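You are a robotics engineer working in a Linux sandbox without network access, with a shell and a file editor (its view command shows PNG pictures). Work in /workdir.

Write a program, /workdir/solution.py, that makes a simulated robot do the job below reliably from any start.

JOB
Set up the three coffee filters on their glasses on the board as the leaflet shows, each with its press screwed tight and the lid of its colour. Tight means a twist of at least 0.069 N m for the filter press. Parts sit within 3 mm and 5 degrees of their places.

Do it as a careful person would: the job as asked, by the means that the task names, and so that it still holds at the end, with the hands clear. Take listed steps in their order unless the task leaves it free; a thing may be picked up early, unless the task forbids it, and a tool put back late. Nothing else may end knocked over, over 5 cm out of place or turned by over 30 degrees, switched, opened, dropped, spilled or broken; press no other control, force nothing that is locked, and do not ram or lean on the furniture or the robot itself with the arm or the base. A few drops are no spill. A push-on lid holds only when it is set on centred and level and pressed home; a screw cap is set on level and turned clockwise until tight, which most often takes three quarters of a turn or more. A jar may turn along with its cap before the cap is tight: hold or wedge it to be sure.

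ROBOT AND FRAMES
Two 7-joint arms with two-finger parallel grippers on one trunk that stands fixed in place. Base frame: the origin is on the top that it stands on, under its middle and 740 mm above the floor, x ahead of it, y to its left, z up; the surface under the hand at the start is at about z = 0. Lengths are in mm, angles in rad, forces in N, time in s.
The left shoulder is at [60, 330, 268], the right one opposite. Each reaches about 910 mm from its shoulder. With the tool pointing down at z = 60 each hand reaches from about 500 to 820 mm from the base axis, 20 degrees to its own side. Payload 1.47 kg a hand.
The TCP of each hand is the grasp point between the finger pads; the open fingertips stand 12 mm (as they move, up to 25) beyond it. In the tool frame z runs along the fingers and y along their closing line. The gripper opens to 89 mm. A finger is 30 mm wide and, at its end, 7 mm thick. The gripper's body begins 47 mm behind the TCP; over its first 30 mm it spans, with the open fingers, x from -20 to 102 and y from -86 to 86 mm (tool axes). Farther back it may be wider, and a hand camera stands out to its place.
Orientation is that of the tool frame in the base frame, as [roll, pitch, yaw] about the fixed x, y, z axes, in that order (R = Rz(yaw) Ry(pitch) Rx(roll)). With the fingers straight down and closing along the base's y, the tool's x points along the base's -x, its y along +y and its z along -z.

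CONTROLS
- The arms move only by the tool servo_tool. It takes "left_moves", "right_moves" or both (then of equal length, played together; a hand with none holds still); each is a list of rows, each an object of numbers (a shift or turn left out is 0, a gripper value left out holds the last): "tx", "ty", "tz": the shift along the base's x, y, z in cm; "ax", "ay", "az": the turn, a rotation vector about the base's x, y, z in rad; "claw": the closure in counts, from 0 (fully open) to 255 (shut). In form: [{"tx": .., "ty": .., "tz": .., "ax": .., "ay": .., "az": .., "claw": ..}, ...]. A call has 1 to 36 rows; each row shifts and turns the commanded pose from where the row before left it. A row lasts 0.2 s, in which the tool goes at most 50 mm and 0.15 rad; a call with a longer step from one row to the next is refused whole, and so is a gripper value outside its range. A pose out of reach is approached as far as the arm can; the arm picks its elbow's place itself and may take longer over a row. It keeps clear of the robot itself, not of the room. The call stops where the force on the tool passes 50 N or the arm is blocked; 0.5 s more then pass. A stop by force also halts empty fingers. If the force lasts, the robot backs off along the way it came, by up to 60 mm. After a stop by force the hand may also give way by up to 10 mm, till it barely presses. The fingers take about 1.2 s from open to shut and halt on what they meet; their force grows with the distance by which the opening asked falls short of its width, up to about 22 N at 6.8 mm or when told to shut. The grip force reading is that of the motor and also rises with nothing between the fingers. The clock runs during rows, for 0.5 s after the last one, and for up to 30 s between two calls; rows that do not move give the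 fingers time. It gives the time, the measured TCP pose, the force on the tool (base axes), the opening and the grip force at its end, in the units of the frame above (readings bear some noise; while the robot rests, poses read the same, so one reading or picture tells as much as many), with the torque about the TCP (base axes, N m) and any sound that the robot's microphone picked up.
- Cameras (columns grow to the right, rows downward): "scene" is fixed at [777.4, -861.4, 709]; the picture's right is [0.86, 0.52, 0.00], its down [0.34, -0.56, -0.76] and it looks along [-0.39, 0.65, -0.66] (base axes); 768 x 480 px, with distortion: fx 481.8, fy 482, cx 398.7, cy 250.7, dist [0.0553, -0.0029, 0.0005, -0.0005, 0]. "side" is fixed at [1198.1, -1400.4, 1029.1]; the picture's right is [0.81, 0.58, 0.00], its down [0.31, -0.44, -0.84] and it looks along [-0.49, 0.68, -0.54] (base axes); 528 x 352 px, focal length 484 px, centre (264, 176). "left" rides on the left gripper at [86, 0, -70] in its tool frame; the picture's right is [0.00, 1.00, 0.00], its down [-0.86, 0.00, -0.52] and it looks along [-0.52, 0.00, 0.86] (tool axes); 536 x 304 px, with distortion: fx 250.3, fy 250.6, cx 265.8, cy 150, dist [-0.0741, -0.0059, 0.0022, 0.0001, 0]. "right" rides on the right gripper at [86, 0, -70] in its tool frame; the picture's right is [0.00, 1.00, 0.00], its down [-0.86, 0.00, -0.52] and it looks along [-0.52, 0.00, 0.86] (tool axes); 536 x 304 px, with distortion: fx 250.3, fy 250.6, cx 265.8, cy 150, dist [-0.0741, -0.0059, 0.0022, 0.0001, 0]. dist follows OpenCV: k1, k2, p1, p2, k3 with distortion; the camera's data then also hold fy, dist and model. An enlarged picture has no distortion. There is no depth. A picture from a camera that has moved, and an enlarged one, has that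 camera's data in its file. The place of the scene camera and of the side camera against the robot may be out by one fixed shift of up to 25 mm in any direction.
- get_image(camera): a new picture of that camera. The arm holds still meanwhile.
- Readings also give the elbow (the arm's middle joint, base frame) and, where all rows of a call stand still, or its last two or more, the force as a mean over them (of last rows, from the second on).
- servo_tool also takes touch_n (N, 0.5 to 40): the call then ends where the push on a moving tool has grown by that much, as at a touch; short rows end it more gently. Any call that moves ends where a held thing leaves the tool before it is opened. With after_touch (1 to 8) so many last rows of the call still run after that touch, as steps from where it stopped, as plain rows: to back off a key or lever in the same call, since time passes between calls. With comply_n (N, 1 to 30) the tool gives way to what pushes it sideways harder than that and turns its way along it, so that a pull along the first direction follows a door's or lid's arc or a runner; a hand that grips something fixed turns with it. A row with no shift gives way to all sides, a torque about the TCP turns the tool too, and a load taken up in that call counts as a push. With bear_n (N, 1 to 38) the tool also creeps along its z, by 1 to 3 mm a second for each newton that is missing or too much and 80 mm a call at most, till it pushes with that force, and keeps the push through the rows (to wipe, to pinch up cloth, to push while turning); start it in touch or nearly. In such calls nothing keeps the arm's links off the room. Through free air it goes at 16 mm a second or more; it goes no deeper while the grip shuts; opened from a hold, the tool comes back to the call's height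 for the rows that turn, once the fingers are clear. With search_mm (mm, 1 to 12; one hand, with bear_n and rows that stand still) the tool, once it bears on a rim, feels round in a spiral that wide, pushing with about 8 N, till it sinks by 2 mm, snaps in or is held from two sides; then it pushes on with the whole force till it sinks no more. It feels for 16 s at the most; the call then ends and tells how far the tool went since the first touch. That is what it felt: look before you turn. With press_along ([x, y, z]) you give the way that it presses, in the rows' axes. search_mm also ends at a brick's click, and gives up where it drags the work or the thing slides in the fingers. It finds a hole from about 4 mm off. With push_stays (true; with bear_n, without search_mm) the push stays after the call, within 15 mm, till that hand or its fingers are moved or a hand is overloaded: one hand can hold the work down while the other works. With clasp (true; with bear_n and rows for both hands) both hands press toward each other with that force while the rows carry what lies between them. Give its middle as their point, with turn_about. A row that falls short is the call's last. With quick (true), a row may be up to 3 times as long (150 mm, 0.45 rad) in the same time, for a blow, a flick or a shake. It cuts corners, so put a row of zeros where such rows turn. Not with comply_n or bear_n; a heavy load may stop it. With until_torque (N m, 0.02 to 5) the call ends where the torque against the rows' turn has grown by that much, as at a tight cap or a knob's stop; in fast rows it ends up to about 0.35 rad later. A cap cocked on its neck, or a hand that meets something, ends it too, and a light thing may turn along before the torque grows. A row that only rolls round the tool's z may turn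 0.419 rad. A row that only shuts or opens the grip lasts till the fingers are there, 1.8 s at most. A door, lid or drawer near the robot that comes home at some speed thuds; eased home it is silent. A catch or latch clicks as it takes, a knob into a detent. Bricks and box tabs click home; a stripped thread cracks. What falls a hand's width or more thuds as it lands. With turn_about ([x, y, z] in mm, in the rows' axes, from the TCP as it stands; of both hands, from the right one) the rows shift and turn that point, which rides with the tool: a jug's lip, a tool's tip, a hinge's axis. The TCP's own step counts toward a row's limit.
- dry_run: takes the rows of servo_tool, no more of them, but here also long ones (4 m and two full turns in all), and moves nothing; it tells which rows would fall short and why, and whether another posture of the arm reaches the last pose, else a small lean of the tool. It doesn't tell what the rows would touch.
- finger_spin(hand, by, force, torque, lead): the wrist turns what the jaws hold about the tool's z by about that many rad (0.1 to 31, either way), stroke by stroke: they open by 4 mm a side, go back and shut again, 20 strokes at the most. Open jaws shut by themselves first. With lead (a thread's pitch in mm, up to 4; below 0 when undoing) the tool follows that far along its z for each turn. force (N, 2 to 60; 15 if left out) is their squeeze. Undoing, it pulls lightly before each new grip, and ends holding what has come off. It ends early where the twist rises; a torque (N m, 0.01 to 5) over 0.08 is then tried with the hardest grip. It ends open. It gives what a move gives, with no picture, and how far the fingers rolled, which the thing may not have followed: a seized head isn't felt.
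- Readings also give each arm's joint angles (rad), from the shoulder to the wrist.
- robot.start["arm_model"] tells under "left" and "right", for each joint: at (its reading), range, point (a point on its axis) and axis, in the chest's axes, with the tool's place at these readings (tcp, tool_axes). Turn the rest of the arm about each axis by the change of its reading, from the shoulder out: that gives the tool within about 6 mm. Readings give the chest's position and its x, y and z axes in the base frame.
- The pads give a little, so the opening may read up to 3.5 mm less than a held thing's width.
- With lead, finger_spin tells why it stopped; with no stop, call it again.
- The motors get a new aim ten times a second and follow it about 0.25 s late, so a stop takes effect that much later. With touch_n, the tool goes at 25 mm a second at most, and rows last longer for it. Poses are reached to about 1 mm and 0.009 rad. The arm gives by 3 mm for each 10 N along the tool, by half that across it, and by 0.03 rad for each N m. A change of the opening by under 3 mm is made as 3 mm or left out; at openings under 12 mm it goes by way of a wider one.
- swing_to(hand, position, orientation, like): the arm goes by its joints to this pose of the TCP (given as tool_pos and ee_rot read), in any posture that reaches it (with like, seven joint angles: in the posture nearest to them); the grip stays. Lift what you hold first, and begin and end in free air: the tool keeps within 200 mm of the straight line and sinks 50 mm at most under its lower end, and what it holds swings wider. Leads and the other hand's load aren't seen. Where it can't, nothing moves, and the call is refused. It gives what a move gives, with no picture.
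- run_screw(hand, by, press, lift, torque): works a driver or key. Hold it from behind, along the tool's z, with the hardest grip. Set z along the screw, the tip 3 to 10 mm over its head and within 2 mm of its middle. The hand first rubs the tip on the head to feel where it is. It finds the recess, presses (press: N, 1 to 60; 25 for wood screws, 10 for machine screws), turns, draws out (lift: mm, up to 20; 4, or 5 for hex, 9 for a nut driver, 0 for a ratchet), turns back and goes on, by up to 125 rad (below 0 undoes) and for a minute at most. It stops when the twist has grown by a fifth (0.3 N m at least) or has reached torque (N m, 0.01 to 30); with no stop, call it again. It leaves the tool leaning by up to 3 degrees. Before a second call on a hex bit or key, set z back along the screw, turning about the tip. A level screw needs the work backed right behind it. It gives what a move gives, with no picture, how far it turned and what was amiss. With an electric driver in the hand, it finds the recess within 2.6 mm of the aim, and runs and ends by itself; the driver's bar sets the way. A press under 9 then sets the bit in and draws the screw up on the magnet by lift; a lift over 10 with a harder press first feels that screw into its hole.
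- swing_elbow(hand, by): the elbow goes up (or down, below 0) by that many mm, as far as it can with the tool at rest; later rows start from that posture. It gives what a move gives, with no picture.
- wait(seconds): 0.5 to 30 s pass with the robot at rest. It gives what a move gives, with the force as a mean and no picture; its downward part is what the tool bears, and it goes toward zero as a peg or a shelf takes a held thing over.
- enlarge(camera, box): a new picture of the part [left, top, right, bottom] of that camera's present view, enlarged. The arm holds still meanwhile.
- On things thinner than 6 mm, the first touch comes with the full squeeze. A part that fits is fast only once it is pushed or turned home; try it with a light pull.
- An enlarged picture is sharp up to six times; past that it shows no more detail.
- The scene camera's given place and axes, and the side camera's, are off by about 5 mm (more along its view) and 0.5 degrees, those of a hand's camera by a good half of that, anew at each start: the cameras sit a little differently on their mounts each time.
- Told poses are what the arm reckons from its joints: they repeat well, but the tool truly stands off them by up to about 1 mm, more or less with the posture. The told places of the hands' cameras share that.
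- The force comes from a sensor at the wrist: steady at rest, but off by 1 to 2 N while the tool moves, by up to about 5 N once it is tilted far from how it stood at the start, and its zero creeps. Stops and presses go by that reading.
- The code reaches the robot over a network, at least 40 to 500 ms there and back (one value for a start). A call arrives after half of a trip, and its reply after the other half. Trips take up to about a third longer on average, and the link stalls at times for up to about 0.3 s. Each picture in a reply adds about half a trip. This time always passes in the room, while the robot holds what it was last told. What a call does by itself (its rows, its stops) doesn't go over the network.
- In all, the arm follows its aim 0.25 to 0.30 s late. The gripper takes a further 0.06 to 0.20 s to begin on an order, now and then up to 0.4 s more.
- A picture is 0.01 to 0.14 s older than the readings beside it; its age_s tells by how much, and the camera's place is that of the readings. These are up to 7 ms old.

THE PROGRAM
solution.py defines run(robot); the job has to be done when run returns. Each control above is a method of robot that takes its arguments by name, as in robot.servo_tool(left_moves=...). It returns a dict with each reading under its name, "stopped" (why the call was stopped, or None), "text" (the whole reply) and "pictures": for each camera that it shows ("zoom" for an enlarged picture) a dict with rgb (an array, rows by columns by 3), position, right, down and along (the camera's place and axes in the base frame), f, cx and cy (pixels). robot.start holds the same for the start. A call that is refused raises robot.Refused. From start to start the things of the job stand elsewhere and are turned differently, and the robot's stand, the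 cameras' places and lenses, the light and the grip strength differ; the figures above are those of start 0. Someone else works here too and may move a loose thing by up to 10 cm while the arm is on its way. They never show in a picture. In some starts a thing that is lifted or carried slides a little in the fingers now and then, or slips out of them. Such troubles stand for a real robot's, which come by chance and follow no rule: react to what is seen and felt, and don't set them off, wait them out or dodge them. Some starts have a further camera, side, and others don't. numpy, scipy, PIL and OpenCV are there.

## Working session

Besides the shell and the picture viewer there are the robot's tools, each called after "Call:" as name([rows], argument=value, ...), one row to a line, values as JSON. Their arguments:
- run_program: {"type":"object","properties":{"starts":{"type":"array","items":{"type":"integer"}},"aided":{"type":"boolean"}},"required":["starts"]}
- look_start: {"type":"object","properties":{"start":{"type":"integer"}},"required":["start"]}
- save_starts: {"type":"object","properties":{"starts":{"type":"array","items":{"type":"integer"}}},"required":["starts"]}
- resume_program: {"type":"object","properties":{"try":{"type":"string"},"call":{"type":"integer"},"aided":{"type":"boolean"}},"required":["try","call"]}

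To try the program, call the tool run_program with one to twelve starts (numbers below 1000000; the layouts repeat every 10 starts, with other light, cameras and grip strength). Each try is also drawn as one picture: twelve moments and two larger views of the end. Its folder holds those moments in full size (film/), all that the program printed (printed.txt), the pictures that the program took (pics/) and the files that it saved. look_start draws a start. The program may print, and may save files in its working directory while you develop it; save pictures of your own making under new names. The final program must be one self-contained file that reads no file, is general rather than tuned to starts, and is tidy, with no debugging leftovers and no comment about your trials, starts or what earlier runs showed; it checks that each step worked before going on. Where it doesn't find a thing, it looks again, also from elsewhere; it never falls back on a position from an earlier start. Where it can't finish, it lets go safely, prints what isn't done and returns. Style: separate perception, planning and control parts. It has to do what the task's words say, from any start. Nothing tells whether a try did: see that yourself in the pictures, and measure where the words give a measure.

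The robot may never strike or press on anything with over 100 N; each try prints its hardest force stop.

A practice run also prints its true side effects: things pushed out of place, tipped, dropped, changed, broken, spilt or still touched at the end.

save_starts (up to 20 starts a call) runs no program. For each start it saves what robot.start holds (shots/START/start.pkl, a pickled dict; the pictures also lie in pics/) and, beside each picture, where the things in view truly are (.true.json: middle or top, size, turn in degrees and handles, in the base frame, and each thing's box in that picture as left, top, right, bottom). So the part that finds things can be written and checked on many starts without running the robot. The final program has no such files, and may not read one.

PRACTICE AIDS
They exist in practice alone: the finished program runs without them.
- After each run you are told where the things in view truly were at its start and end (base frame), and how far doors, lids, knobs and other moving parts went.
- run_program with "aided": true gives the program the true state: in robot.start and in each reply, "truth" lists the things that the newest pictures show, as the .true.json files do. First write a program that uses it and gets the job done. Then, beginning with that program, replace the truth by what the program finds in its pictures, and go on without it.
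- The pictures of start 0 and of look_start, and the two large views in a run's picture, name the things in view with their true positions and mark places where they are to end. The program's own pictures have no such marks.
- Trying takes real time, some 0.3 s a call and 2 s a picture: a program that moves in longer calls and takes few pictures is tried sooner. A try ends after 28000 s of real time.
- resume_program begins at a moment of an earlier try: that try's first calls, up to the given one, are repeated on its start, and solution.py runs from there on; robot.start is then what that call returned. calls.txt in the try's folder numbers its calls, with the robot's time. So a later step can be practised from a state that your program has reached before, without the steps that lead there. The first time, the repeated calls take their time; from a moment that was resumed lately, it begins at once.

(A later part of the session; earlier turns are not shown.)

```bash
cd /workdir && cat src/34_find.py src/37_fit.py
```

```text
# ======================================================================================
# Perception: finding the leaflet, the board and the parts by their colours
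# ======================================================================================

def seen_mean(values):
    """The mean over the last axis of the values in sight, and which share of them is."""
    seen = np.isfinite(values)
    return np.where(seen, values, 0).sum(-1) / np.maximum(seen.sum(-1), 1), seen.mean(-1)


def lattice(*axes):
    return np.stack(np.meshgrid(*axes, indexing="ij"), -1).reshape(-1, len(axes)).astype(float)


def climb(score, start, steps, rounds):
    """Follows a score uphill on ever finer lattices: the best arguments and their score."""
    offsets = lattice(*[(0, -1, 1)] * len(start)) * steps
    for _ in range(rounds):
        for _ in range(6):
            scores = score(start + offsets)
            start = start + offsets[np.argmax(scores)]
            if np.argmax(scores) == 0:
                break
        offsets = offsets / 2
    return start, scores.max()


def placed(poses, points):
    """Points given in a thing's own axes, for each (x, y, yaw) of that thing."""
    x, y, yaw = poses.T[..., None]
    c, s = np.cos(yaw), np.sin(yaw)
    return np.stack([x + c * points[:, 0] - s * points[:, 1], y + s * points[:, 0] + c * points[:, 1],
                     points[:, 2] + 0 * x], -1)


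class Pattern:
    """A rigid thing on the table, as two sets of points that must each show their paint."""

    def __init__(self, first, second, anchor):
        self.patches, self.anchor = (first, second), np.array([anchor], float)

    def score(self, views, poses, stride=1):
        total, weight = 0, 0.3
        for view in views:
            (a, a_seen), (b, b_seen) = (seen_mean(view.read(paint, placed(poses, points[::stride])))
                                        for paint, points in self.patches)
            total, weight = total + a * b * a_seen * b_seen, weight + a_seen * b_seen
        return total / weight

    def find(self, views):
        """The best (x, y, yaw) and its score. The anchor is a point with the first paint."""
        ground = ground_grid(12).reshape(-1, 3)
        votes, _ = seen_mean(np.stack([view.read(self.patches[0][0], ground + self.anchor * UP) for view in views], -1))
        spots = ground[np.argsort(-votes)[:min(2500, max(1, np.sum(votes > 0.3)))]]
        poses = lattice(np.zeros(1), np.zeros(1), np.arange(48) * np.pi / 24)
        poses[:, :2] = -placed(poses, self.anchor)[:, 0, :2]
        poses = (spots[:, None] + poses).reshape(-1, 3)
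        poses = poses[np.argsort(-self.score(views, poses, 7))[:3000]]
        return self.refine(views, poses[np.argmax(self.score(views, poses))])

    def refine(self, views, pose):
        return climb(lambda poses: self.score(views, poses), pose, np.array([8, 8, 0.05]), 4)


def leaflet_pattern():
    """The three dark boards printed on the leaflet, and the blank paper about them."""
    dark = np.vstack([lattice(np.linspace(60, 189, 10), (51, 89)), lattice((61, 103, 146, 188), (62, 78)),
                      np.linspace((-186, 202), (-120, 183), 8), np.linspace((-80, 58), (20, 27), 8)])
    blank = np.vstack([lattice(np.linspace(62, 190, 7), (25, 39, 101, 115)), lattice((48, 204), (52, 70, 88)),
                       np.linspace((-176, 220), (-116, 204), 5), np.linspace((-192, 184), (-132, 163), 5),
                       np.linspace((-88, 42), (-10, 15), 5), lattice((70, 130, 190), (288,))])
    flat = Leaflet(np.zeros(3), 0.0)
    return Pattern(("wood", flat.at(*dark.T)), ("paper", flat.at(*blank.T)), flat.at(103, 70))


def board_pattern():
    """The board's top and the table about it."""
    inside = np.vstack([lattice(np.linspace(-145, 145, 13), (-45, 45), (20,)),
                        lattice((-145, -135, -45, 45, 135, 145), (-22, 0, 22), (20,))])
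    outside = np.vstack([lattice(np.linspace(-145, 145, 13), (-62, 62), (10,)),
                         lattice((-163, 163), np.linspace(-45, 45, 9), (10,))])
    return Pattern(("wood", inside), ("table", outside), (45, 0, 20))


LEAFLET_PATTERN, BOARD_PATTERN = leaflet_pattern(), board_pattern()
PANEL = np.array([[81.0, 70.0], [124.5, 70.0], [168.0, 70.0]])


def read_colours(view, leaflet):
    """The colours of the three filters in the leaflet's view from above, left to right; or None."""
    spots = PANEL[:, None] + 8 * heading(np.arange(12) * np.pi / 6)[:, :2]
    points = leaflet.at(spots[..., 0], spots[..., 1])
    shares = np.array([np.nan_to_num(view.read(colour, points)).mean(-1) for colour in COLOURS])
    rows, columns = linear_sum_assignment(-shares.T)
    return [COLOURS[i] for i in columns] if shares[columns, rows].min() > 0.25 else None


@lru_cache(None)
def silhouettes(shape):
    """Offsets from the middle that lie inside and just outside the outline, for every 10 degrees of view."""
    inside, outside = [], []
    for angle in np.radians(np.arange(0, 181, 10)):
        mask = np.zeros((161, 161), np.uint8)
        for z in np.arange(0.25, shape.height, 0.5):
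            radius = shape.radius_at(z)
            cv2.ellipse(mask, (80, round(80 + (z - shape.height / 2) * np.sin(angle))),
                        (round(radius), round(radius * abs(np.cos(angle)))), 0, 0, 360, 1, -1)
        beyond = ndimage.distance_transform_edt(mask == 0) - ndimage.distance_transform_edt(mask)
        for points, chosen in ((inside, beyond < -2.5), (outside, (beyond > 4) & (beyond < 9))):
            offsets = np.argwhere(chosen)[:, ::-1] - 80.0
            points.append(offsets[(np.arange(40) * 0.618034 % 1 * len(offsets)).astype(int)])
    return np.array(inside), np.array(outside)


def likeness(view, shape, colour, middles, axis=UP):
    """How well a part at each of these places explains the picture (up to 1), and how well it is seen."""
    rays = unit(view.position - middles)
    across = unit(np.cross(axis, rays) + 1e-6)
    plane = np.stack([across, np.cross(rays, across)], -2)
    which = np.round(np.degrees(np.arccos(np.clip(np.sum(rays * axis, -1), -1, 1))) / 10).astype(int)
    inside, outside = (view.read(colour, middles[:, None] + offsets[which] @ plane) for offsets in silhouettes(shape))
    behind = np.sort(outside, -1)[np.arange(len(outside)), np.isfinite(outside).sum(-1) // 2, None]
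    (covered, seen), (spilled, seen_about) = (seen_mean(ramp(v - behind, 0.04, 0.16)) for v in (inside, outside))
    return covered - spilled, ramp(seen, 0.5, 0.9) * ramp(seen_about, 0.3, 0.7)


KINDS = [(GLASS, "pale"), (PRESS, "pale")] + [(shape, colour) for shape in (CUP, LID) for colour in COLOURS]


class Chart:
    """Gathers from views, for each spot of the table, the evidence that a part stands there."""
    STEP = 4

    def __init__(self, table):
        low, high = table.min(0), table.max(0)
        x, y = np.meshgrid(*(np.arange(low[i], high[i], self.STEP) for i in (0, 1)), indexing="ij")
        self.ground = np.stack([x, y, 0 * x], -1)
        self.on_table = within(table, self.ground, 15)
        self.evidence = {kind: np.zeros(x.shape) for kind in KINDS}
        self.looks = {kind: np.zeros(x.shape) for kind in KINDS}

    def add(self, view):
        for shape, colour in KINDS:
            middles = self.ground + shape.height / 2 * UP
            core = view.read(colour, middles)
            seen = ndimage.uniform_filter(np.isfinite(core).astype(float), 9)
            sharp = ramp(view.pixels_per_mm(middles) * unit(view.position - middles)[..., 2], 0.15, 0.4)
            weight, score = ramp(seen, 0.7, 1) * sharp, np.zeros(core.shape)
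            darkest = ndimage.minimum_filter(ndimage.uniform_filter(np.nan_to_num(core, nan=1), 3), 25)
            likely = (ndimage.uniform_filter(np.nan_to_num(core), 7) - darkest > 0.09) & self.on_table & (weight > 0)
            if likely.any():
                score[likely], share = likeness(view, shape, colour, middles[likely])
                weight[likely] *= share
            self.evidence[shape, colour] += weight * np.maximum(score, 0)
            self.looks[shape, colour] += weight

    def looks_at(self, points):
        """How many good looks these points of the table have had."""
        cells = (points - self.ground[0, 0])[..., 1::-1] / self.STEP
        return np.nan_to_num(sample(np.minimum.reduce(list(self.looks.values())), cells))

    def parts(self, least=0.3):
        """The parts that the evidence points to, the surest first, each with its score and its count of looks."""
        found = []
        for kind in KINDS:
            score = self.evidence[kind] / (self.looks[kind] + 0.25)
            peaks = (score > least) & (score == ndimage.maximum_filter(score, 9))
            found += [(Thing(*kind, self.ground[i]), score[i], self.looks[kind][i]) for i in zip(*np.nonzero(peaks))]
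        kept = []
        for entry in sorted(found, key=lambda entry: -entry[1] - 0.2 * (entry[0].shape is GLASS and entry[1] > 0.5)):
            if not any(overlap(entry[0], thing) for thing, _, _ in kept):
                kept.append(entry)
        return kept


def overlap(one, another):
    return np.linalg.norm((one.middle - another.middle)[:2]) < 0.8 * (one.shape.radius + another.shape.radius)


def within(corners, points, margin):
    """Which points lie at least so far inside a convex outline."""
    outward = heading(np.arange(72) * np.pi / 36)
    return np.all(points @ outward.T < (corners @ outward.T).max(0) - margin, -1)


# ======================================================================================
# Perception: measuring a thing by its edges
# ======================================================================================

def edges(view, thing):
    """Points on those rims and sides of a thing that the camera faces, with their directions."""
    shape, frame = thing.shape, frame_along(thing.axis)
    eye = (view.position - thing.foot) @ frame
    points, directions = [], []
    for radius, z in shape.rims:
        angles = np.linspace(0, 2 * np.pi, int(2.5 * radius), endpoint=False)
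        points.append(radius * heading(angles) + z * UP)
        directions.append(heading(angles + np.pi / 2))
    for (low_radius, low), (high_radius, high) in zip(shape.outline, shape.outline[1:]):
        if high - low < 3:
            continue
        z, slope = np.arange(low + 1, high, 2.5), (high_radius - low_radius) / (high - low)
        radius = low_radius + slope * (z - low)
        cosine = (radius + slope * (eye[2] - z)) / (np.hypot(*eye[:2]) + 1e-6)
        z, radius, cosine = (x[np.abs(cosine) < 1] for x in (z, radius, cosine))
        for sign in (-1, 1):
            outward = heading(np.arctan2(eye[1], eye[0]) + sign * np.arccos(cosine))
            points.append(radius[:, None] * outward + z[:, None] * UP)
            directions.append(slope * outward + UP)
    points, directions = np.vstack(points), np.vstack(directions)
    if shape is not GLASS:
        way = points[:, None] + np.arange(1.5, 80, 1.0)[:, None] * unit(eye - points)[:, None]
        facing = np.all(np.hypot(way[..., 0], way[..., 1]) > shape.radius_at(way[..., 2]) - 0.4, 1)
        points, directions = points[facing], directions[facing]
    return thing.foot + points @ frame.T, directions @ frame.T


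def edge_field(view, blur):
    """Per pixel, a vector at twice the angle of the edge there, of length near 1 on a clear edge."""
    smooth = cv2.GaussianBlur(view.light, (0, 0), blur)
    gx, gy = (cv2.Sobel(smooth, cv2.CV_32F, *order, scale=blur / 8) for order in ((1, 0), (0, 1)))
    doubled = np.stack([(gy * gy - gx * gx).sum(-1), -2 * (gx * gy).sum(-1)], -1)
    strength = np.sqrt(np.linalg.norm(doubled, axis=-1)) + 1e-6
    nearby = ndimage.maximum_filter(strength, int(4 * blur) | 1)
    return (doubled / (strength * (nearby + 0.02))[..., None]).astype(np.float32)


def fit(view, thing, shifts, tilts=(), pivot=None):
    """Moves a thing till its edges lie on the picture's: the moved thing and the match (0 to 1).

    shifts holds (direction, range in mm) and tilts (axis through the pivot, range in rad).
    """
    pivot = thing.middle if pivot is None else pivot
    moves = np.array([[*d, 0, 0, 0] for d, _ in shifts] + [[0, 0, 0, *(0.025 * a)] for a, _ in tilts], float)
    ranges = np.array([r for _, r in shifts] + [r / 0.025 for _, r in tilts])
    match = 0.0
    for blur, coarse in ((0.7, True), (0.35, False), (0.35, False)):
        points, directions = edges(view, thing)
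        seen = view.sees(points)
        if seen.sum() < min(0.3 * len(seen), 30):
            return thing, 0.0
        points, directions = points[seen], directions[seen]
        pixels = view.project(points)
        along = unit(view.project(points + 0.1 * directions) - pixels)
        expected = np.column_stack([along[:, 0] ** 2 - along[:, 1] ** 2, 2 * along[:, 0] * along[:, 1]])
        motion = np.array([view.project(points + move[:3] + np.cross(move[3:], points - pivot)) - pixels
                           for move in moves])
        field = edge_field(view, max(0.8, blur * view.pixels_per_mm(thing.middle)))

        def score(amounts):
            found = np.nan_to_num(sample(field, pixels + np.tensordot(amounts, motion, 1)))
            return np.mean(np.sum(found * expected, -1), -1)

        start = np.zeros(len(moves))
        if coarse:
            trials = lattice(*(np.arange(-int(r), int(r) + 1) for r in ranges))
            start = trials[np.argmax(score(trials))]
        amounts, match = climb(score, start, 0.5, 1 if coarse else 4)
        shift, rotation = amounts @ moves[:, :3], turn(amounts @ moves[:, 3:])
        thing = replace(thing, foot=pivot + shift + rotation @ (thing.foot - pivot), axis=rotation @ thing.axis)
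    return thing, match


GOOD_MATCH = 0.25


def measure(view, thing, reach):
    """A thing found again within so many mm at its known height, or None."""
    found, match = fit(view, thing, [((1, 0, 0), reach), ((0, 1, 0), reach)])
    return found if match > GOOD_MATCH else None


def calibrate(views, rings):
    """Sets the mount error that these views share so that all agree on the rings; returns the rings.

    The priors are the stated errors of a hand's camera. Returns None if too few rings are seen.
    """
    error = views[0].mount_error
    prior = np.array([3.0, 3.0, 3.0, 0.005, 0.005, 0.005])
    for reach in (12, 3):
        sightings = [(view, i, view.project(found.top)) for view in views for i, ring in enumerate(rings)
                     if (found := measure(view, ring, reach))]
        if len(sightings) < 8 or len({i for _, i, _ in sightings}) < len(rings):
            return None

        def misses(unknowns):
            error[:] = unknowns[:6] * prior
            tops = np.column_stack([unknowns[6:].reshape(-1, 2), [ring.top[2] for ring in rings]])
            off = [(view.project(tops[i]) - pixel) / view.pixels_per_mm(tops[i]) for view, i, pixel in sightings]
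            return np.concatenate([*off, 0.25 * unknowns[:6]])

        start = np.concatenate([error / prior, *(ring.foot[:2] for ring in rings)])
        solution = least_squares(misses, start, loss="soft_l1", f_scale=0.7).x
        misses(solution)
        rings = [replace(ring, foot=np.append(xy, RING.seat)) for ring, xy in zip(rings, solution[6:].reshape(-1, 2))]
    return rings
```

```bash
cd /workdir && cat src/40_kin.py src/50_plan.py
```

```text
# ======================================================================================
# Planning: kinematics, obstacles, routes
# ======================================================================================

FULL_GAP = 88.9
BASE_RADIUS, BASE_TOP = 64.0, 335.0
CAMERA_IN_TOOL = np.array([86.2, 0.0, -69.5])
CAMERA_AXES = np.array([[0.0, 1.0, 0.0], [-0.856, 0.0, -0.517], [-0.517, 0.0, 0.856]])


def tool_pose_of(view):
    """Where the tool was when its camera took this view."""
    axes = view.told_axes.T @ CAMERA_AXES
    return view.told_position - axes @ CAMERA_IN_TOOL, axes


def fingertip_reach(gap):
    """How far the fingertips stand beyond the TCP at this opening."""
    return np.sqrt(55.0 ** 2 - (gap / 2 - 9.0) ** 2) - 29.9


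def hand_spheres(gap):
    """Spheres (x, y, z, radius) that cover the hand, in the tool frame."""
    tip, half = fingertip_reach(gap), gap / 2
    spheres = [(0, 0, -175, 46), (86, 0, -70, 22), (66, 0, -98, 15), (46, 0, -124, 15), (-42, 0, -104, 26)]
    for side in (-1, 1):
        for x in (-11, 0, 11):
            spheres += [(x, side * (half + 3.5), tip - 5, 5), (x, side * (half + 4), tip - 15, 6),
                        (x, side * (half + 6), tip - 27, 7)]
        spheres += [(0, side * (half + 12), tip - 42, 15), (0, side * (half + 26), tip - 60, 16),
                    (0, side * (half / 2 + 31), tip / 2 - 76, 16), (0, side * 18, -68, 22),
                    (0, side * 26, -100, 40), (0, side * 16, -132, 42)]
    return np.array(spheres, float)


class Arm:
    """Batched kinematics of one arm, from the model that the robot gives."""

    def __init__(self, model, chest):
        self.lower, self.upper = np.array(model["range"], float).T
        self.points = np.array(model["point"], float) + chest
        self.axes = unit(model["axis"])
        self.tcp = np.array(model["tcp"], float) + chest
        self.tool = Rotation.from_matrix(np.array(model["tool_axes"], float).T).as_matrix()
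        self.points, self.axes, self.tcp, self.tool = (
            x[0] for x in self._chain(-np.array([model["at"]], float)))
        self.shoulder = self.points[0]
        self.sense = np.sign(self.axes[0, 2])

    def _chain(self, q):
        rot, shift = np.broadcast_to(np.eye(3), (len(q), 3, 3)), np.zeros((len(q), 3))
        points, axes = [], []
        for point, axis, angle in zip(self.points, self.axes, q.T):
            points.append(rot @ point + shift)
            axes.append(rot @ axis)
            cross = np.cross(np.eye(3), axis)
            rot = rot @ (np.eye(3) + np.sin(angle)[:, None, None] * cross
                         + (1 - np.cos(angle))[:, None, None] * (cross @ cross))
            shift = points[-1] - rot @ point
        return np.stack(points, 1), np.stack(axes, 1), rot @ self.tcp + shift, rot @ self.tool

    def pose(self, q):
        _, _, position, axes = self._chain(np.atleast_2d(q))
        return (position, axes) if np.ndim(q) == 2 else (position[0], axes[0])

    def jacobian(self, q):
        """Tool speed by joint speed, in metres and rad, with the tool's pose."""
        points, axes, position, tool = self._chain(q)
        columns = np.concatenate([np.cross(axes, position[:, None] - points) / 1000, axes], 2)
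        return columns.transpose(0, 2, 1), position, tool

    def follow(self, q, position, axes, steps=4, weights=np.ones(7)):
        """The least joint motion to these poses, as the servo makes it, and whether it gets there."""
        for _ in range(steps):
            jac, at, tool = self.jacobian(q)
            miss = np.concatenate([(position - at) / 1000, turn_between(tool, axes)], 1)
            weighted = (jac * weights).transpose(0, 2, 1)
            damping = (1e-6 + 0.02 * np.sum(miss ** 2, 1))[:, None, None] * np.eye(6)
            step = (weighted @ np.linalg.solve(jac @ weighted + damping, miss[..., None]))[..., 0]
            q = q + step / np.maximum(1, np.abs(step).max(1, keepdims=True) / 0.4)
        at, tool = self.pose(q)
        there = (np.linalg.norm(position - at, axis=1) < 1) & (np.linalg.norm(turn_between(tool, axes), axis=1) < 0.01)
        return q, there

    def solve(self, position, axes, swivel=0.0):
        """Elbow-up postures for these poses; swivel is the upper arm's twist."""
        position, axes = np.atleast_2d(position), np.reshape(axes, (-1, 3, 3))
        flange = position - 247 * axes[:, :, 2] - self.shoulder
        bearing = np.arctan2(flange[:, 1], flange[:, 0])
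        ahead = heading(bearing)
        lean = np.arctan2(np.sum(axes[:, :, 2] * ahead, 1), -axes[:, 2, 2])
        out = np.hypot(flange[:, 0], flange[:, 1]) - 76 * np.cos(lean)
        up = flange[:, 2] - 76 * np.sin(lean)
        upper, fore = 297.7, 351.2
        span = np.clip(np.hypot(out, up), 140, 645)
        bend = np.arccos((span ** 2 - upper ** 2 - fore ** 2) / (2 * upper * fore))
        q = np.zeros((len(position), 7))
        q[:, 2] = swivel
        q[:, 0] = self.sense * bearing - 0.8 * q[:, 2]
        q[:, 1] = np.arctan2(out, up) - np.arctan2(fore * np.sin(bend), upper + fore * np.cos(bend)) - 0.177
        q[:, 3] = bend + 0.4
        q[:, 5] = np.pi - lean - q[:, 1] - q[:, 3]
        side = np.cross(ahead, UP)
        q[:, 6] = self.sense * np.arctan2(np.sum(axes[:, :, 1] * ahead, 1), np.sum(axes[:, :, 1] * side, 1)) * -1
        q, _ = self.follow(q, position, axes, 8, np.array([1, 1, 0.01, 1, 1, 1, 1]))
        q, there = self.follow(q, position, axes, 6)
        q[:, 6] = wrap(q[:, 6])
        return q, there & self.within_limits(q)

    def raised(self, first, last):
        """Postures with the hand high and pointing down, for these angles of the first and last joint."""
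        reach, height = np.array([[270, 400], [270, 480], [350, 330], [350, 460], [470, 400]], float).T
        position = self.shoulder * FLAT + np.column_stack([reach, 0 * reach, height])
        plain, found = self.solve(position, tool_axes(0 * reach, 0))
        q = np.repeat(plain[found][None], len(first), 0)
        q[..., 0], q[..., 6] = first[:, None], np.reshape(last, (-1, 1))
        return q.reshape(-1, 7)

    def within_limits(self, q):
        inside = np.all((q > self.lower + 0.1) & (q < self.upper - 0.1), -1)
        return inside & (q[..., 3] > 0.62)

    def agility(self, q):
        """The smallest singular value of the Jacobian: near zero the servo cannot follow."""
        return np.linalg.svd(self.jacobian(q)[0], compute_uv=False)[:, -1]

    def spheres(self, q, tool_spheres):
        """Centres and radii of the links' spheres, and those of the hand's."""
        points, _, position, axes = self._chain(q)
        shoulder, upper, elbow, wrist, flange = (points[:, i] for i in (1, 2, 3, 5, 6))
        links = [(shoulder + (upper - shoulder) * 0.3, 80), (shoulder + (upper - shoulder) * 0.65, 65),
                 (elbow, 85), (elbow + (wrist - elbow) * 0.25, 90), (elbow + (wrist - elbow) * 0.5, 70),
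                 (elbow + (wrist - elbow) * 0.75, 70), (wrist, 75), (flange - 85 * axes[:, :, 2], 58),
                 (flange - 35 * axes[:, :, 2], 50)]
        hand = position[:, None] + tool_spheres[:, :3] @ axes.transpose(0, 2, 1)
        return ((np.stack([c for c, _ in links], 1), np.array([r for _, r in links], float)),
                (hand, tool_spheres[:, 3]))

    def bulk(self, q):
        """Centres and radii of a few spheres that cover the whole arm."""
        links, hand = self.spheres(q, np.array([[15.0, 0, -25, 95], [15, 0, -95, 100]]))
        return np.concatenate([links[0], hand[0]], 1), np.concatenate([links[1], hand[1]])


def _outside(*excess):
    """Signed distance to a body, given how far a point is beyond each of its pairs of faces."""
    return np.sqrt(sum(np.maximum(e, 0) ** 2 for e in excess)) + np.minimum(np.maximum.reduce(excess), 0)


def upright_cylinder(centre, radius, top):
    return lambda p: _outside(np.hypot(p[..., 0] - centre[0], p[..., 1] - centre[1]) - radius, p[..., 2] - top)


def box(centre, yaw, half):
    axes = turn(UP * yaw)
    return lambda p: _outside(*np.moveaxis(np.abs((p - centre) @ axes) - half, -1, 0))


def capsule(start, end, radius):
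    start, along = np.array(start, float), np.array(end, float) - start

    def distance(p):
        share = np.clip((p - start) @ along / (along @ along + 1e-9), 0, 1)
        return np.linalg.norm(p - start - share[..., None] * along, axis=-1) - radius
    return distance


def half_space(point, normal):
    return lambda p: (p - point) @ normal


def intersection(*bodies):
    return lambda p: np.maximum.reduce([body(p) for body in bodies])


def widened(body, margin):
    return lambda p: body(p) - margin


def balls(centres, radii):
    def distance(p):
        squared = np.sum(p ** 2, -1)[..., None] - 2 * p @ centres.T + np.sum(centres ** 2, -1)
        return (np.sqrt(np.maximum(squared, 0)) - radii).min(-1)
    return distance


def distance_to(bodies, points):
    return np.minimum.reduce([body(points) for body in bodies])


MAST = [upright_cylinder((0, 0), 51, 44), upright_cylinder((0, 0), 40, 90),
        box(np.array([-26.0, 0, 91]), 0.0, np.array([96, 28, 13])),
        capsule((-3, 0, 100), (-165, 0, 710), 22), capsule((-165, 0, 750), (-130, 0, 860), 70)]


class Space:
    """What one arm, with what its hand holds, has to keep clear of."""

    def __init__(self, arm, bodies, gap=FULL_GAP, load=None):
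        self.arm, self.bodies = arm, bodies
        self.tool = hand_spheres(gap) if load is None else np.vstack([hand_spheres(gap), load])
        self.own_base = upright_cylinder(arm.shoulder, BASE_RADIUS + 14, BASE_TOP)

    def clearance(self, q):
        """The least distance of the hand to anything; the links count as 10 mm thicker."""
        (links, link_radii), (hand, hand_radii) = self.arm.spheres(q, self.tool)
        centres, radii = np.concatenate([links, hand], 1), np.concatenate([link_radii + 10, hand_radii])
        nearest = (distance_to(self.bodies, centres[:, 1:]) - radii[1:]).min(1)
        own = (self.own_base(centres[:, 6:]) - radii[6:]).min(1)
        folded = np.linalg.norm(centres[:, 6:, None] - links[:, None, :2], axis=-1) - radii[6:, None] - 55
        return np.minimum.reduce([nearest, own, folded.min((1, 2))])

    def slide(self, q, shift, spacing=15.0):
        """Moves the tool in a straight line as the servo would: end postures and least clearance."""
        position, axes = self.arm.pose(q)
        count = int(np.ceil(np.linalg.norm(shift, axis=-1).max() / spacing))
        least = self.clearance(q)
        for share in np.arange(1, count + 1) / max(count, 1):
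            q, there = self.arm.follow(q, position + share * shift, axes, 2)
            least = np.where(there & self.arm.within_limits(q), np.minimum(least, self.clearance(q)), -99.0)
        return q, least

    def route(self, start, goal, margin=25.0):
        """Postures that lead from start to goal on straight joint paths, or None."""
        ends = np.array([start, goal])
        end_room = np.minimum(self.clearance(ends) - 2, margin)
        end_places = self.arm.pose(ends)[0]

        def passable(a, b):
            path = np.linspace(a, b, int(np.abs(b - a).max() / 0.03) + 3)
            places = self.arm.pose(path)[0]
            away = np.linalg.norm(places[:, None] - end_places, axis=-1)
            needed = np.minimum((end_room + 0.15 * away).min(1), margin)
            chord = capsule(places[0], places[-1], 0)(places).max()
            sag = min(places[0, 2], places[-1, 2]) - places[:, 2].min()
            return chord < 170 and sag < 35 and np.all(self.clearance(path) >= needed)

        if passable(start, goal):
            return [goal]
        nodes = np.vstack([ends, self._stepping_stones(start, goal, margin)])
        cost = np.linalg.norm((nodes[:, None] - nodes) * [1.5, 1.5, 1, 1, 0.6, 0.6, 0.4], axis=-1) + 0.4
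        queue, done = [(0.0, 0.0, [0])], set()
        for _ in range(1500):
            if not queue:
                break
            _, spent, path = heapq.heappop(queue)
            if path[-1] in done or (len(path) > 1 and not passable(nodes[path[-2]], nodes[path[-1]])):
                continue
            if path[-1] == 1:
                return list(nodes[path[1:]])
            done.add(path[-1])
            for i in set(range(len(nodes))) - done:
                so_far = spent + cost[path[-1], i]
                heapq.heappush(queue, (so_far + (cost[i, 1] if i != 1 else 0), so_far, path + [i]))
        return None

    def _stepping_stones(self, start, goal, margin):
        """Free postures over and beside the way from start to goal."""
        between = np.linspace(start, goal, 5)
        position, axes = self.arm.pose(between)
        outward = unit((position - self.arm.shoulder) * FLAT)
        stones = [between[1:-1], self.arm.raised(between[:, 0], between[:, 6])]
        for lift in (0, 50, 110, 190, 290):
            for out in (0, -90, 90):
                q, there = self.arm.follow(between, position + lift * UP + out * outward, axes, 12)
                if lift or out:
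                    stones.append(q[there & self.arm.within_limits(q)])
        stones = np.vstack(stones)
        return stones[self.clearance(stones) > margin]


# ======================================================================================
# Planning: what is known, and the postures for looking, moving parts and turning
# ======================================================================================

@dataclass(eq=False)
class Station:
    """One ring of the board, followed in stack by the parts that stand in it."""
    stack: list
    colour: str = ""
    tight: bool = False
    knob_height: float = 0.0    # where the hand first met the press's knob

    @property
    def ring(self):
        return self.stack[0]

    @property
    def socket(self):
        """The thing whose rim the next part goes into."""
        return [thing for thing in self.stack if thing.shape is not PRESS][-1]

    def holds(self, shape):
        return any(thing.shape is shape for thing in self.stack)

    def seat(self, shape):
        """Where the foot of the next part belongs."""
        return np.append(self.socket.foot[:2], shape.seat)


@dataclass
class World:
    table: np.ndarray           # corners of the table as far as it has been seen
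    open_air: np.ndarray        # points that the robot filled at the start
    leaflet: Leaflet = None
    stations: list = field(default_factory=list)
    loose: list = field(default_factory=list)
    unknown_below: float = 280  # up to this height there may be things that have not been found yet

    def wall(self):
        """A wall may stand along any edge of the table, till the leaflet shows which is the far one."""
        yaws = np.arange(72) * np.pi / 36
        if self.leaflet:
            yaws = self.leaflet.yaw + np.pi / 2 + np.linspace(-0.5, 0.5, 21)
        outward = heading(yaws)
        limits = (np.vstack([self.table, self.open_air]) @ outward.T).max(0) + 15
        return lambda p: (limits - p @ outward.T).min(-1)

    def tall_bodies(self):
        return MAST + self.leaflet_stand()

    def leaflet_stand(self):
        if not self.leaflet:
            return []
        leaflet, height = self.leaflet, LEAFLET_SLANT * np.cos(LEAFLET_LEAN)
        stand = box(leaflet.foot + leaflet.back * LEAFLET_DEPTH / 2, leaflet.yaw,
                    np.array([LEAFLET_WIDTH / 2 + 4, LEAFLET_DEPTH / 2 + 8, height + 6]))
        return [intersection(stand, half_space(leaflet.foot + 6 * leaflet.normal, leaflet.normal))]

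    def board(self):
        if not self.stations:
            return []
        first, last = self.stations[0].ring.foot, self.stations[-1].ring.foot
        return [box((first + last) / 2 * FLAT, np.arctan2(*(last - first)[1::-1]), np.append(BOARD_HALF, RING.seat))]

    def bodies(self, without=()):
        things = [body for thing in self.things() if thing not in without for body in solid(thing)]
        fixed = [widened(body, 6) for body in MAST + [self.wall(), half_space(UP * self.unknown_below, UP)]]
        return self.leaflet_stand() + self.board() + things + fixed

    def things(self):
        return self.loose + [thing for station in self.stations for thing in station.stack]


@dataclass
class Hold:
    """How a part sits between the pads: the hand's tilt when the part is upright, and its foot (tool frame)."""
    shape: Shape
    tilt: float
    foot: np.ndarray

    @classmethod
    def planned(cls, shape, tilt):
        """The part's axis crosses the pads near their lowest corner, which stays at its lowest grip."""
        up = np.array([np.sin(tilt), 0, -np.cos(tilt)])
        tip = fingertip_reach(shape.width)
        aside = -np.tanh(tilt / 0.3) * (7 if shape.grip_depth < 10 else 0)
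        crossing = np.array([aside, 0, tip - shape.grip_depth])
        corner = np.array([-15 * np.sign(tilt), 0, tip])
        return cls(shape, tilt, crossing - up * ((crossing - corner) @ up + shape.lowest_grip))

    @classmethod
    def of(cls, thing, position, axes):
        x, _, z = thing.axis @ axes
        return cls(thing.shape, np.arctan2(x, -z), (thing.foot - position) @ axes)

    @property
    def axis(self):
        return np.array([np.sin(self.tilt), 0, -np.cos(self.tilt)])

    def tool_pose(self, foot, yaw):
        """Where the tool is when the part stands upright on this point."""
        axes = tool_axes(yaw, self.tilt)
        return foot - axes @ self.foot, axes

    def thing(self, colour, position, axes):
        return Thing(self.shape, colour, position + axes @ self.foot, axes @ self.axis)

    def spheres(self):
        points = skin(Thing(self.shape, "", self.foot, self.axis))
        return np.column_stack([points, np.full(len(points), 3.0)])


def solid(thing):
    """Bodies that cover a thing."""
    if thing.axis[2] > 0.98:
        return [upright_cylinder(thing.foot, radius, thing.foot[2] + top) for radius, top in thing.shape.hull]
    return [capsule(thing.at(12), thing.at(thing.shape.height - 12), thing.shape.radius + 3)]


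def skin(thing):
    """Points all over a thing's outer side."""
    heights = np.linspace(1, thing.shape.height - 1, 4)
    radii = np.array([max(r for r, top in thing.shape.hull if top >= z) for z in heights])
    around = heading(np.arange(10) * np.pi / 5) @ frame_along(thing.axis).T
    return (thing.at(heights)[:, None] + radii[:, None, None] * around).reshape(-1, 3)


@dataclass
class Pick:
    side: str
    part: Thing
    hold: Hold
    yaw: float
    posture: np.ndarray     # from where the hand looks, and then goes in along its fingers
    lift: np.ndarray
    lifted: np.ndarray      # the posture after that lift
    merit: float


@dataclass
class Place:
    yaw: float
    posture: np.ndarray     # from where the hand sees both the part and its seat
    hover: float            # the height of the part's foot over the other stacks
    merit: float


class Planner:
    SWIVELS = (0.0, 0.6, -0.6, 1.2, -1.2)
    TILTS = np.radians([0, 15, 30, -15, 42, 52, -30, 62])
    AMPLE = 22.0            # clearance beyond which more is no gain
    LEAST = -3.0            # the covering spheres stand off the real hand by more than this
    BETWEEN_ARMS = 55.0     # the robot refuses to bring its arms closer

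    def __init__(self, world, arms):
        self.world, self.arms = world, arms
        self.failures = Counter()       # by hand and tilt, in the present step

    def other_arm(self, side, posture, margin=0.0):
        arm = self.arms[other(side)]
        centres, radii = arm.bulk(posture[None])
        links = [balls(centres[0], radii), capsule(arm.shoulder - 20 * UP, arm.shoulder, BASE_RADIUS)]
        return [widened(body, margin) for body in links] + [upright_cylinder(arm.shoulder, BASE_RADIUS + margin / 4, BASE_TOP)]

    def space(self, side, other_posture, gap=FULL_GAP, hold=None, without=()):
        bodies = self.world.bodies(without) + self.other_arm(side, other_posture, self.BETWEEN_ARMS)
        return Space(self.arms[side], bodies, gap, hold.spheres() if hold else None)

    def postures(self, side, position, axes, swivels=SWIVELS):
        """Postures for some of these poses, and the index of the pose for each."""
        arm = self.arms[side]
        index = np.repeat(np.arange(len(axes)), len(swivels))
        position = np.broadcast_to(position, (len(axes), 3))
        q, found = arm.solve(position[index], axes[index], np.tile(swivels, len(axes)))
        q, index = q[found], index[found]
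        agile = arm.agility(q) > 0.035 if len(q) else []
        return q[agile], index[agile]

    def merit(self, clearance, q, start):
        """Room counts most; then a short way, a plain elbow and a wrist far from its stops."""
        merit = (np.minimum(clearance, self.AMPLE) - 0.7 * travel(start, q) - 1.5 * np.abs(q[:, 2])
                 - 6 * np.maximum(np.abs(q[:, 6]) - 2.4, 0) - 2 * np.maximum(np.abs(q[:, 4]) - 1.2, 0))
        return np.where(clearance >= self.LEAST, merit, -np.inf)

    def rest(self, side, posture):
        """A posture that leaves the table to the other arm."""
        arm, partner = self.arms[side], self.arms[other(side)]
        q = arm.raised(np.radians(np.arange(-132, 133, 12)), np.clip(posture[6], -2, 2))
        centres, radii = arm.bulk(q)
        crowding = 0
        for thing in self.world.things():
            above = thing.foot * FLAT + 480 * UP
            work = [capsule(partner.shoulder + 280 * UP, above, 0), capsule(above, thing.foot, 0)]
            crowding += np.maximum(260 - (distance_to(work, centres) - radii).min(1), 0) ** 2 / 1000
        room = Space(arm, self.world.bodies()).clearance(q)
        return q[np.argmax(20 * np.minimum(room, 35) - crowding - 3 * travel(posture, q))]

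    def viewpoints(self, side, other_posture, targets, distance, tilts):
        """Free postures that aim the camera at one of the targets, with the camera's places and axes."""
        index, yaw, tilt = lattice(np.arange(len(targets)), np.arange(12) * np.pi / 6, tilts).T
        axes, targets = tool_axes(yaw, tilt), targets[index.astype(int)]
        cameras = targets - distance * axes @ CAMERA_AXES[2]
        q, which = self.postures(side, cameras - axes @ CAMERA_IN_TOOL, axes, (0.0, 0.7, -0.7))
        if len(q):
            good = self.space(side, other_posture).clearance(q) > 25
            good &= self.in_sight(side, other_posture, cameras[which], targets[which])
            q, which = q[good], which[good]
        return q, cameras[which], CAMERA_AXES @ axes[which].transpose(0, 2, 1)

    def in_sight(self, side, other_posture, cameras, points):
        blocks = (self.world.tall_bodies() + self.other_arm(side, other_posture)
                  + [upright_cylinder(self.arms[side].shoulder, BASE_RADIUS, BASE_TOP)])
        shares = np.linspace(0.1, 0.92, 11)[:, None]
        rays = cameras[..., None, :] + shares * (points - cameras)[..., None, :]
        return distance_to(blocks, rays).min(-1) > 8

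    def pick(self, side, start, other_posture, part, tilt):
        """The best way for this hand to take a standing part with this tilt, or None."""
        hold, shape = Hold.planned(part.shape, tilt), part.shape
        yaws = np.radians(np.arange(0, 360, 12))
        position, axes = hold.tool_pose(part.foot, yaws)
        q, which = self.postures(side, position, axes)
        space = self.space(side, other_posture, open_gap(shape), without=[part])
        if len(q):
            free = space.clearance(q) >= self.LEAST
            q, which = q[free], which[free]
        if not len(q):
            return None
        fingers = axes[which][:, :, 2]
        backed, room = space.slide(q, -approach_length(hold) * fingers)
        lifts = np.stack([np.broadcast_to(LIFT * UP, fingers.shape), -LIFT * fingers])
        path = skin(part) + UNSEAT * UP + np.linspace(0, 1, 7)[:, None, None, None, None] * lifts[:, :, None]
        loaded = distance_to(space.bodies, path).min((0, 3))
        lifted, lift_room = map(np.stack, zip(*(space.slide(q, UNSEAT * UP + lift, 25) for lift in lifts)))
        lift_room = np.where(loaded >= min(loaded[:, 0].max() - 1, 5), lift_room, -99) + [[0.5], [0]]
        merit = self.merit(np.minimum(room, lift_room.max(0)), backed, start)
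        best = np.argmax(merit)
        if merit[best] == -np.inf:
            return None
        way = lift_room[:, best].argmax(), best
        return Pick(side, part, hold, yaws[which[best]], backed[best], lifts[way], lifted[way], merit[best])

    def place(self, side, start, other_posture, hold, seat, below=(), without=()):
        """The best way to set the held part on this seat, or None. below is the stack under it."""
        yaws = np.radians(np.arange(0, 360, 12))
        position, axes = hold.tool_pose(seat, yaws)
        q, which = self.postures(side, position, axes)
        space = self.space(side, other_posture, release_gap(hold.shape), without=[*below, *without])
        if len(q):
            free = space.clearance(q) >= self.LEAST
            q, which = q[free], which[free]
        if not len(q):
            return None
        tops = [thing.top[2] for station in self.world.stations for thing in station.stack]
        hover = max(max(tops) + 28, seat[2] + 60)
        q, room = space.slide(q, (hover - seat[2]) * UP, 20)
        camera = (CAMERA_IN_TOOL - hold.foot) @ tool_axes(0, hold.tilt).T + hover * UP
        sight = tool_axes(0, hold.tilt) @ [-np.sin(0.25), 0, np.cos(0.25)]
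        target = below[-1].top[2] if below else seat[2]
        aside = np.clip(camera[0] + sight[0] / sight[2] * (target - camera[2]), 0, 110)
        q, more_room = space.slide(q, -aside * heading(yaws[which]), 25)
        loaded = self.space(side, other_posture, hold.shape.width, hold, without).clearance(q)
        merit = self.merit(np.minimum.reduce([room, more_room, loaded]), q, start)
        best = np.argmax(merit)
        return Place(yaws[which[best]], q[best], hover, merit[best]) if merit[best] > -np.inf else None

    def transfer(self, moves, starts, rests, busy):
        """Of these (part, station) pairs, the one to do next and its pick; or None.

        starts and rests give each arm's present and resting posture; busy is the arm that worked last.
        """
        best, best_merit = None, -np.inf
        for part, station in moves:
            for tilt in self.TILTS:
                for side in (busy, other(busy)):
                    penalty = 6 * abs(tilt) + 2 * (side != busy) + 15 * self.failures[side, tilt]
                    if self.AMPLE - penalty - 3 <= best_merit:
                        continue
                    pick = self.pick(side, starts[side], rests[other(side)], part, tilt)
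                    place = pick and self.place(side, pick.lifted, rests[other(side)], pick.hold,
                                                station.seat(part.shape), station.stack, [part])
                    merit = min(pick.merit, place.merit) - penalty if place else -np.inf
                    if merit > best_merit and self.connected(starts[side], rests[other(side)], pick, place):
                        best, best_merit = (pick, station), merit
            if best_merit > 9:
                break
        return best

    def connected(self, start, other_posture, pick, place):
        shape = pick.part.shape
        empty = self.space(pick.side, other_posture, open_gap(shape))
        loaded = self.space(pick.side, other_posture, shape.width, pick.hold, [pick.part])
        return bool(empty.route(start, pick.posture) and loaded.route(pick.lifted, place.posture))

    def turning(self, side, start, other_posture, station):
        """A posture over the press's knob, the tool's yaw there, and how far it can turn clockwise."""
        step = 0.2
        yaws = np.arange(-np.pi, np.pi, step)
        working = station.stack[-1].top + fingertip_reach(0) * UP
        q, which = self.postures(side, working, tool_axes(yaws, 0))
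        if not len(q):
            return None
        arm, space = self.arms[side], self.space(side, other_posture, 0, without=station.stack)
        above, room = space.slide(q, TURNING_HOVER * UP, 20)
        able, stroke = room > 12, np.zeros(len(q))
        for i in range(1, 24):
            q, there = arm.follow(q, working, tool_axes(yaws[which] - i * step, 0), 2)
            able &= there & (np.abs(q[:, 6]) < 2.75) & arm.within_limits(q) & (space.clearance(q) > 12)
            stroke += step * able
        merit = self.merit(room, above, start) + 8 * stroke
        best = np.argmax(np.where(stroke > 0.7, merit, -np.inf))
        return (above[best], yaws[which[best]], stroke[best]) if stroke[best] > 0.7 else None


UNSEAT, LIFT, TURNING_HOVER = 12.0, 70.0, 40.0


def other(side):
    return HANDS[side == HANDS[0]]


def travel(start, q):
    return np.abs((q - start) * [1.5, 1.5, 1, 1, 0.7, 0.7, 0.7]).max(-1)


def open_gap(shape):
    return shape.width + 17


def release_gap(shape):
    return shape.width + 14


def standoff(hold):
    """How far back along its fingers the hand must be for the fingertips to be clear of the part."""
    points = skin(Thing(hold.shape, "", hold.foot, hold.axis))
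    return fingertip_reach(open_gap(hold.shape)) - points[np.abs(points[:, 0]) < 20, 2].min() + 8


def approach_length(hold):
    return standoff(hold) + 35
```

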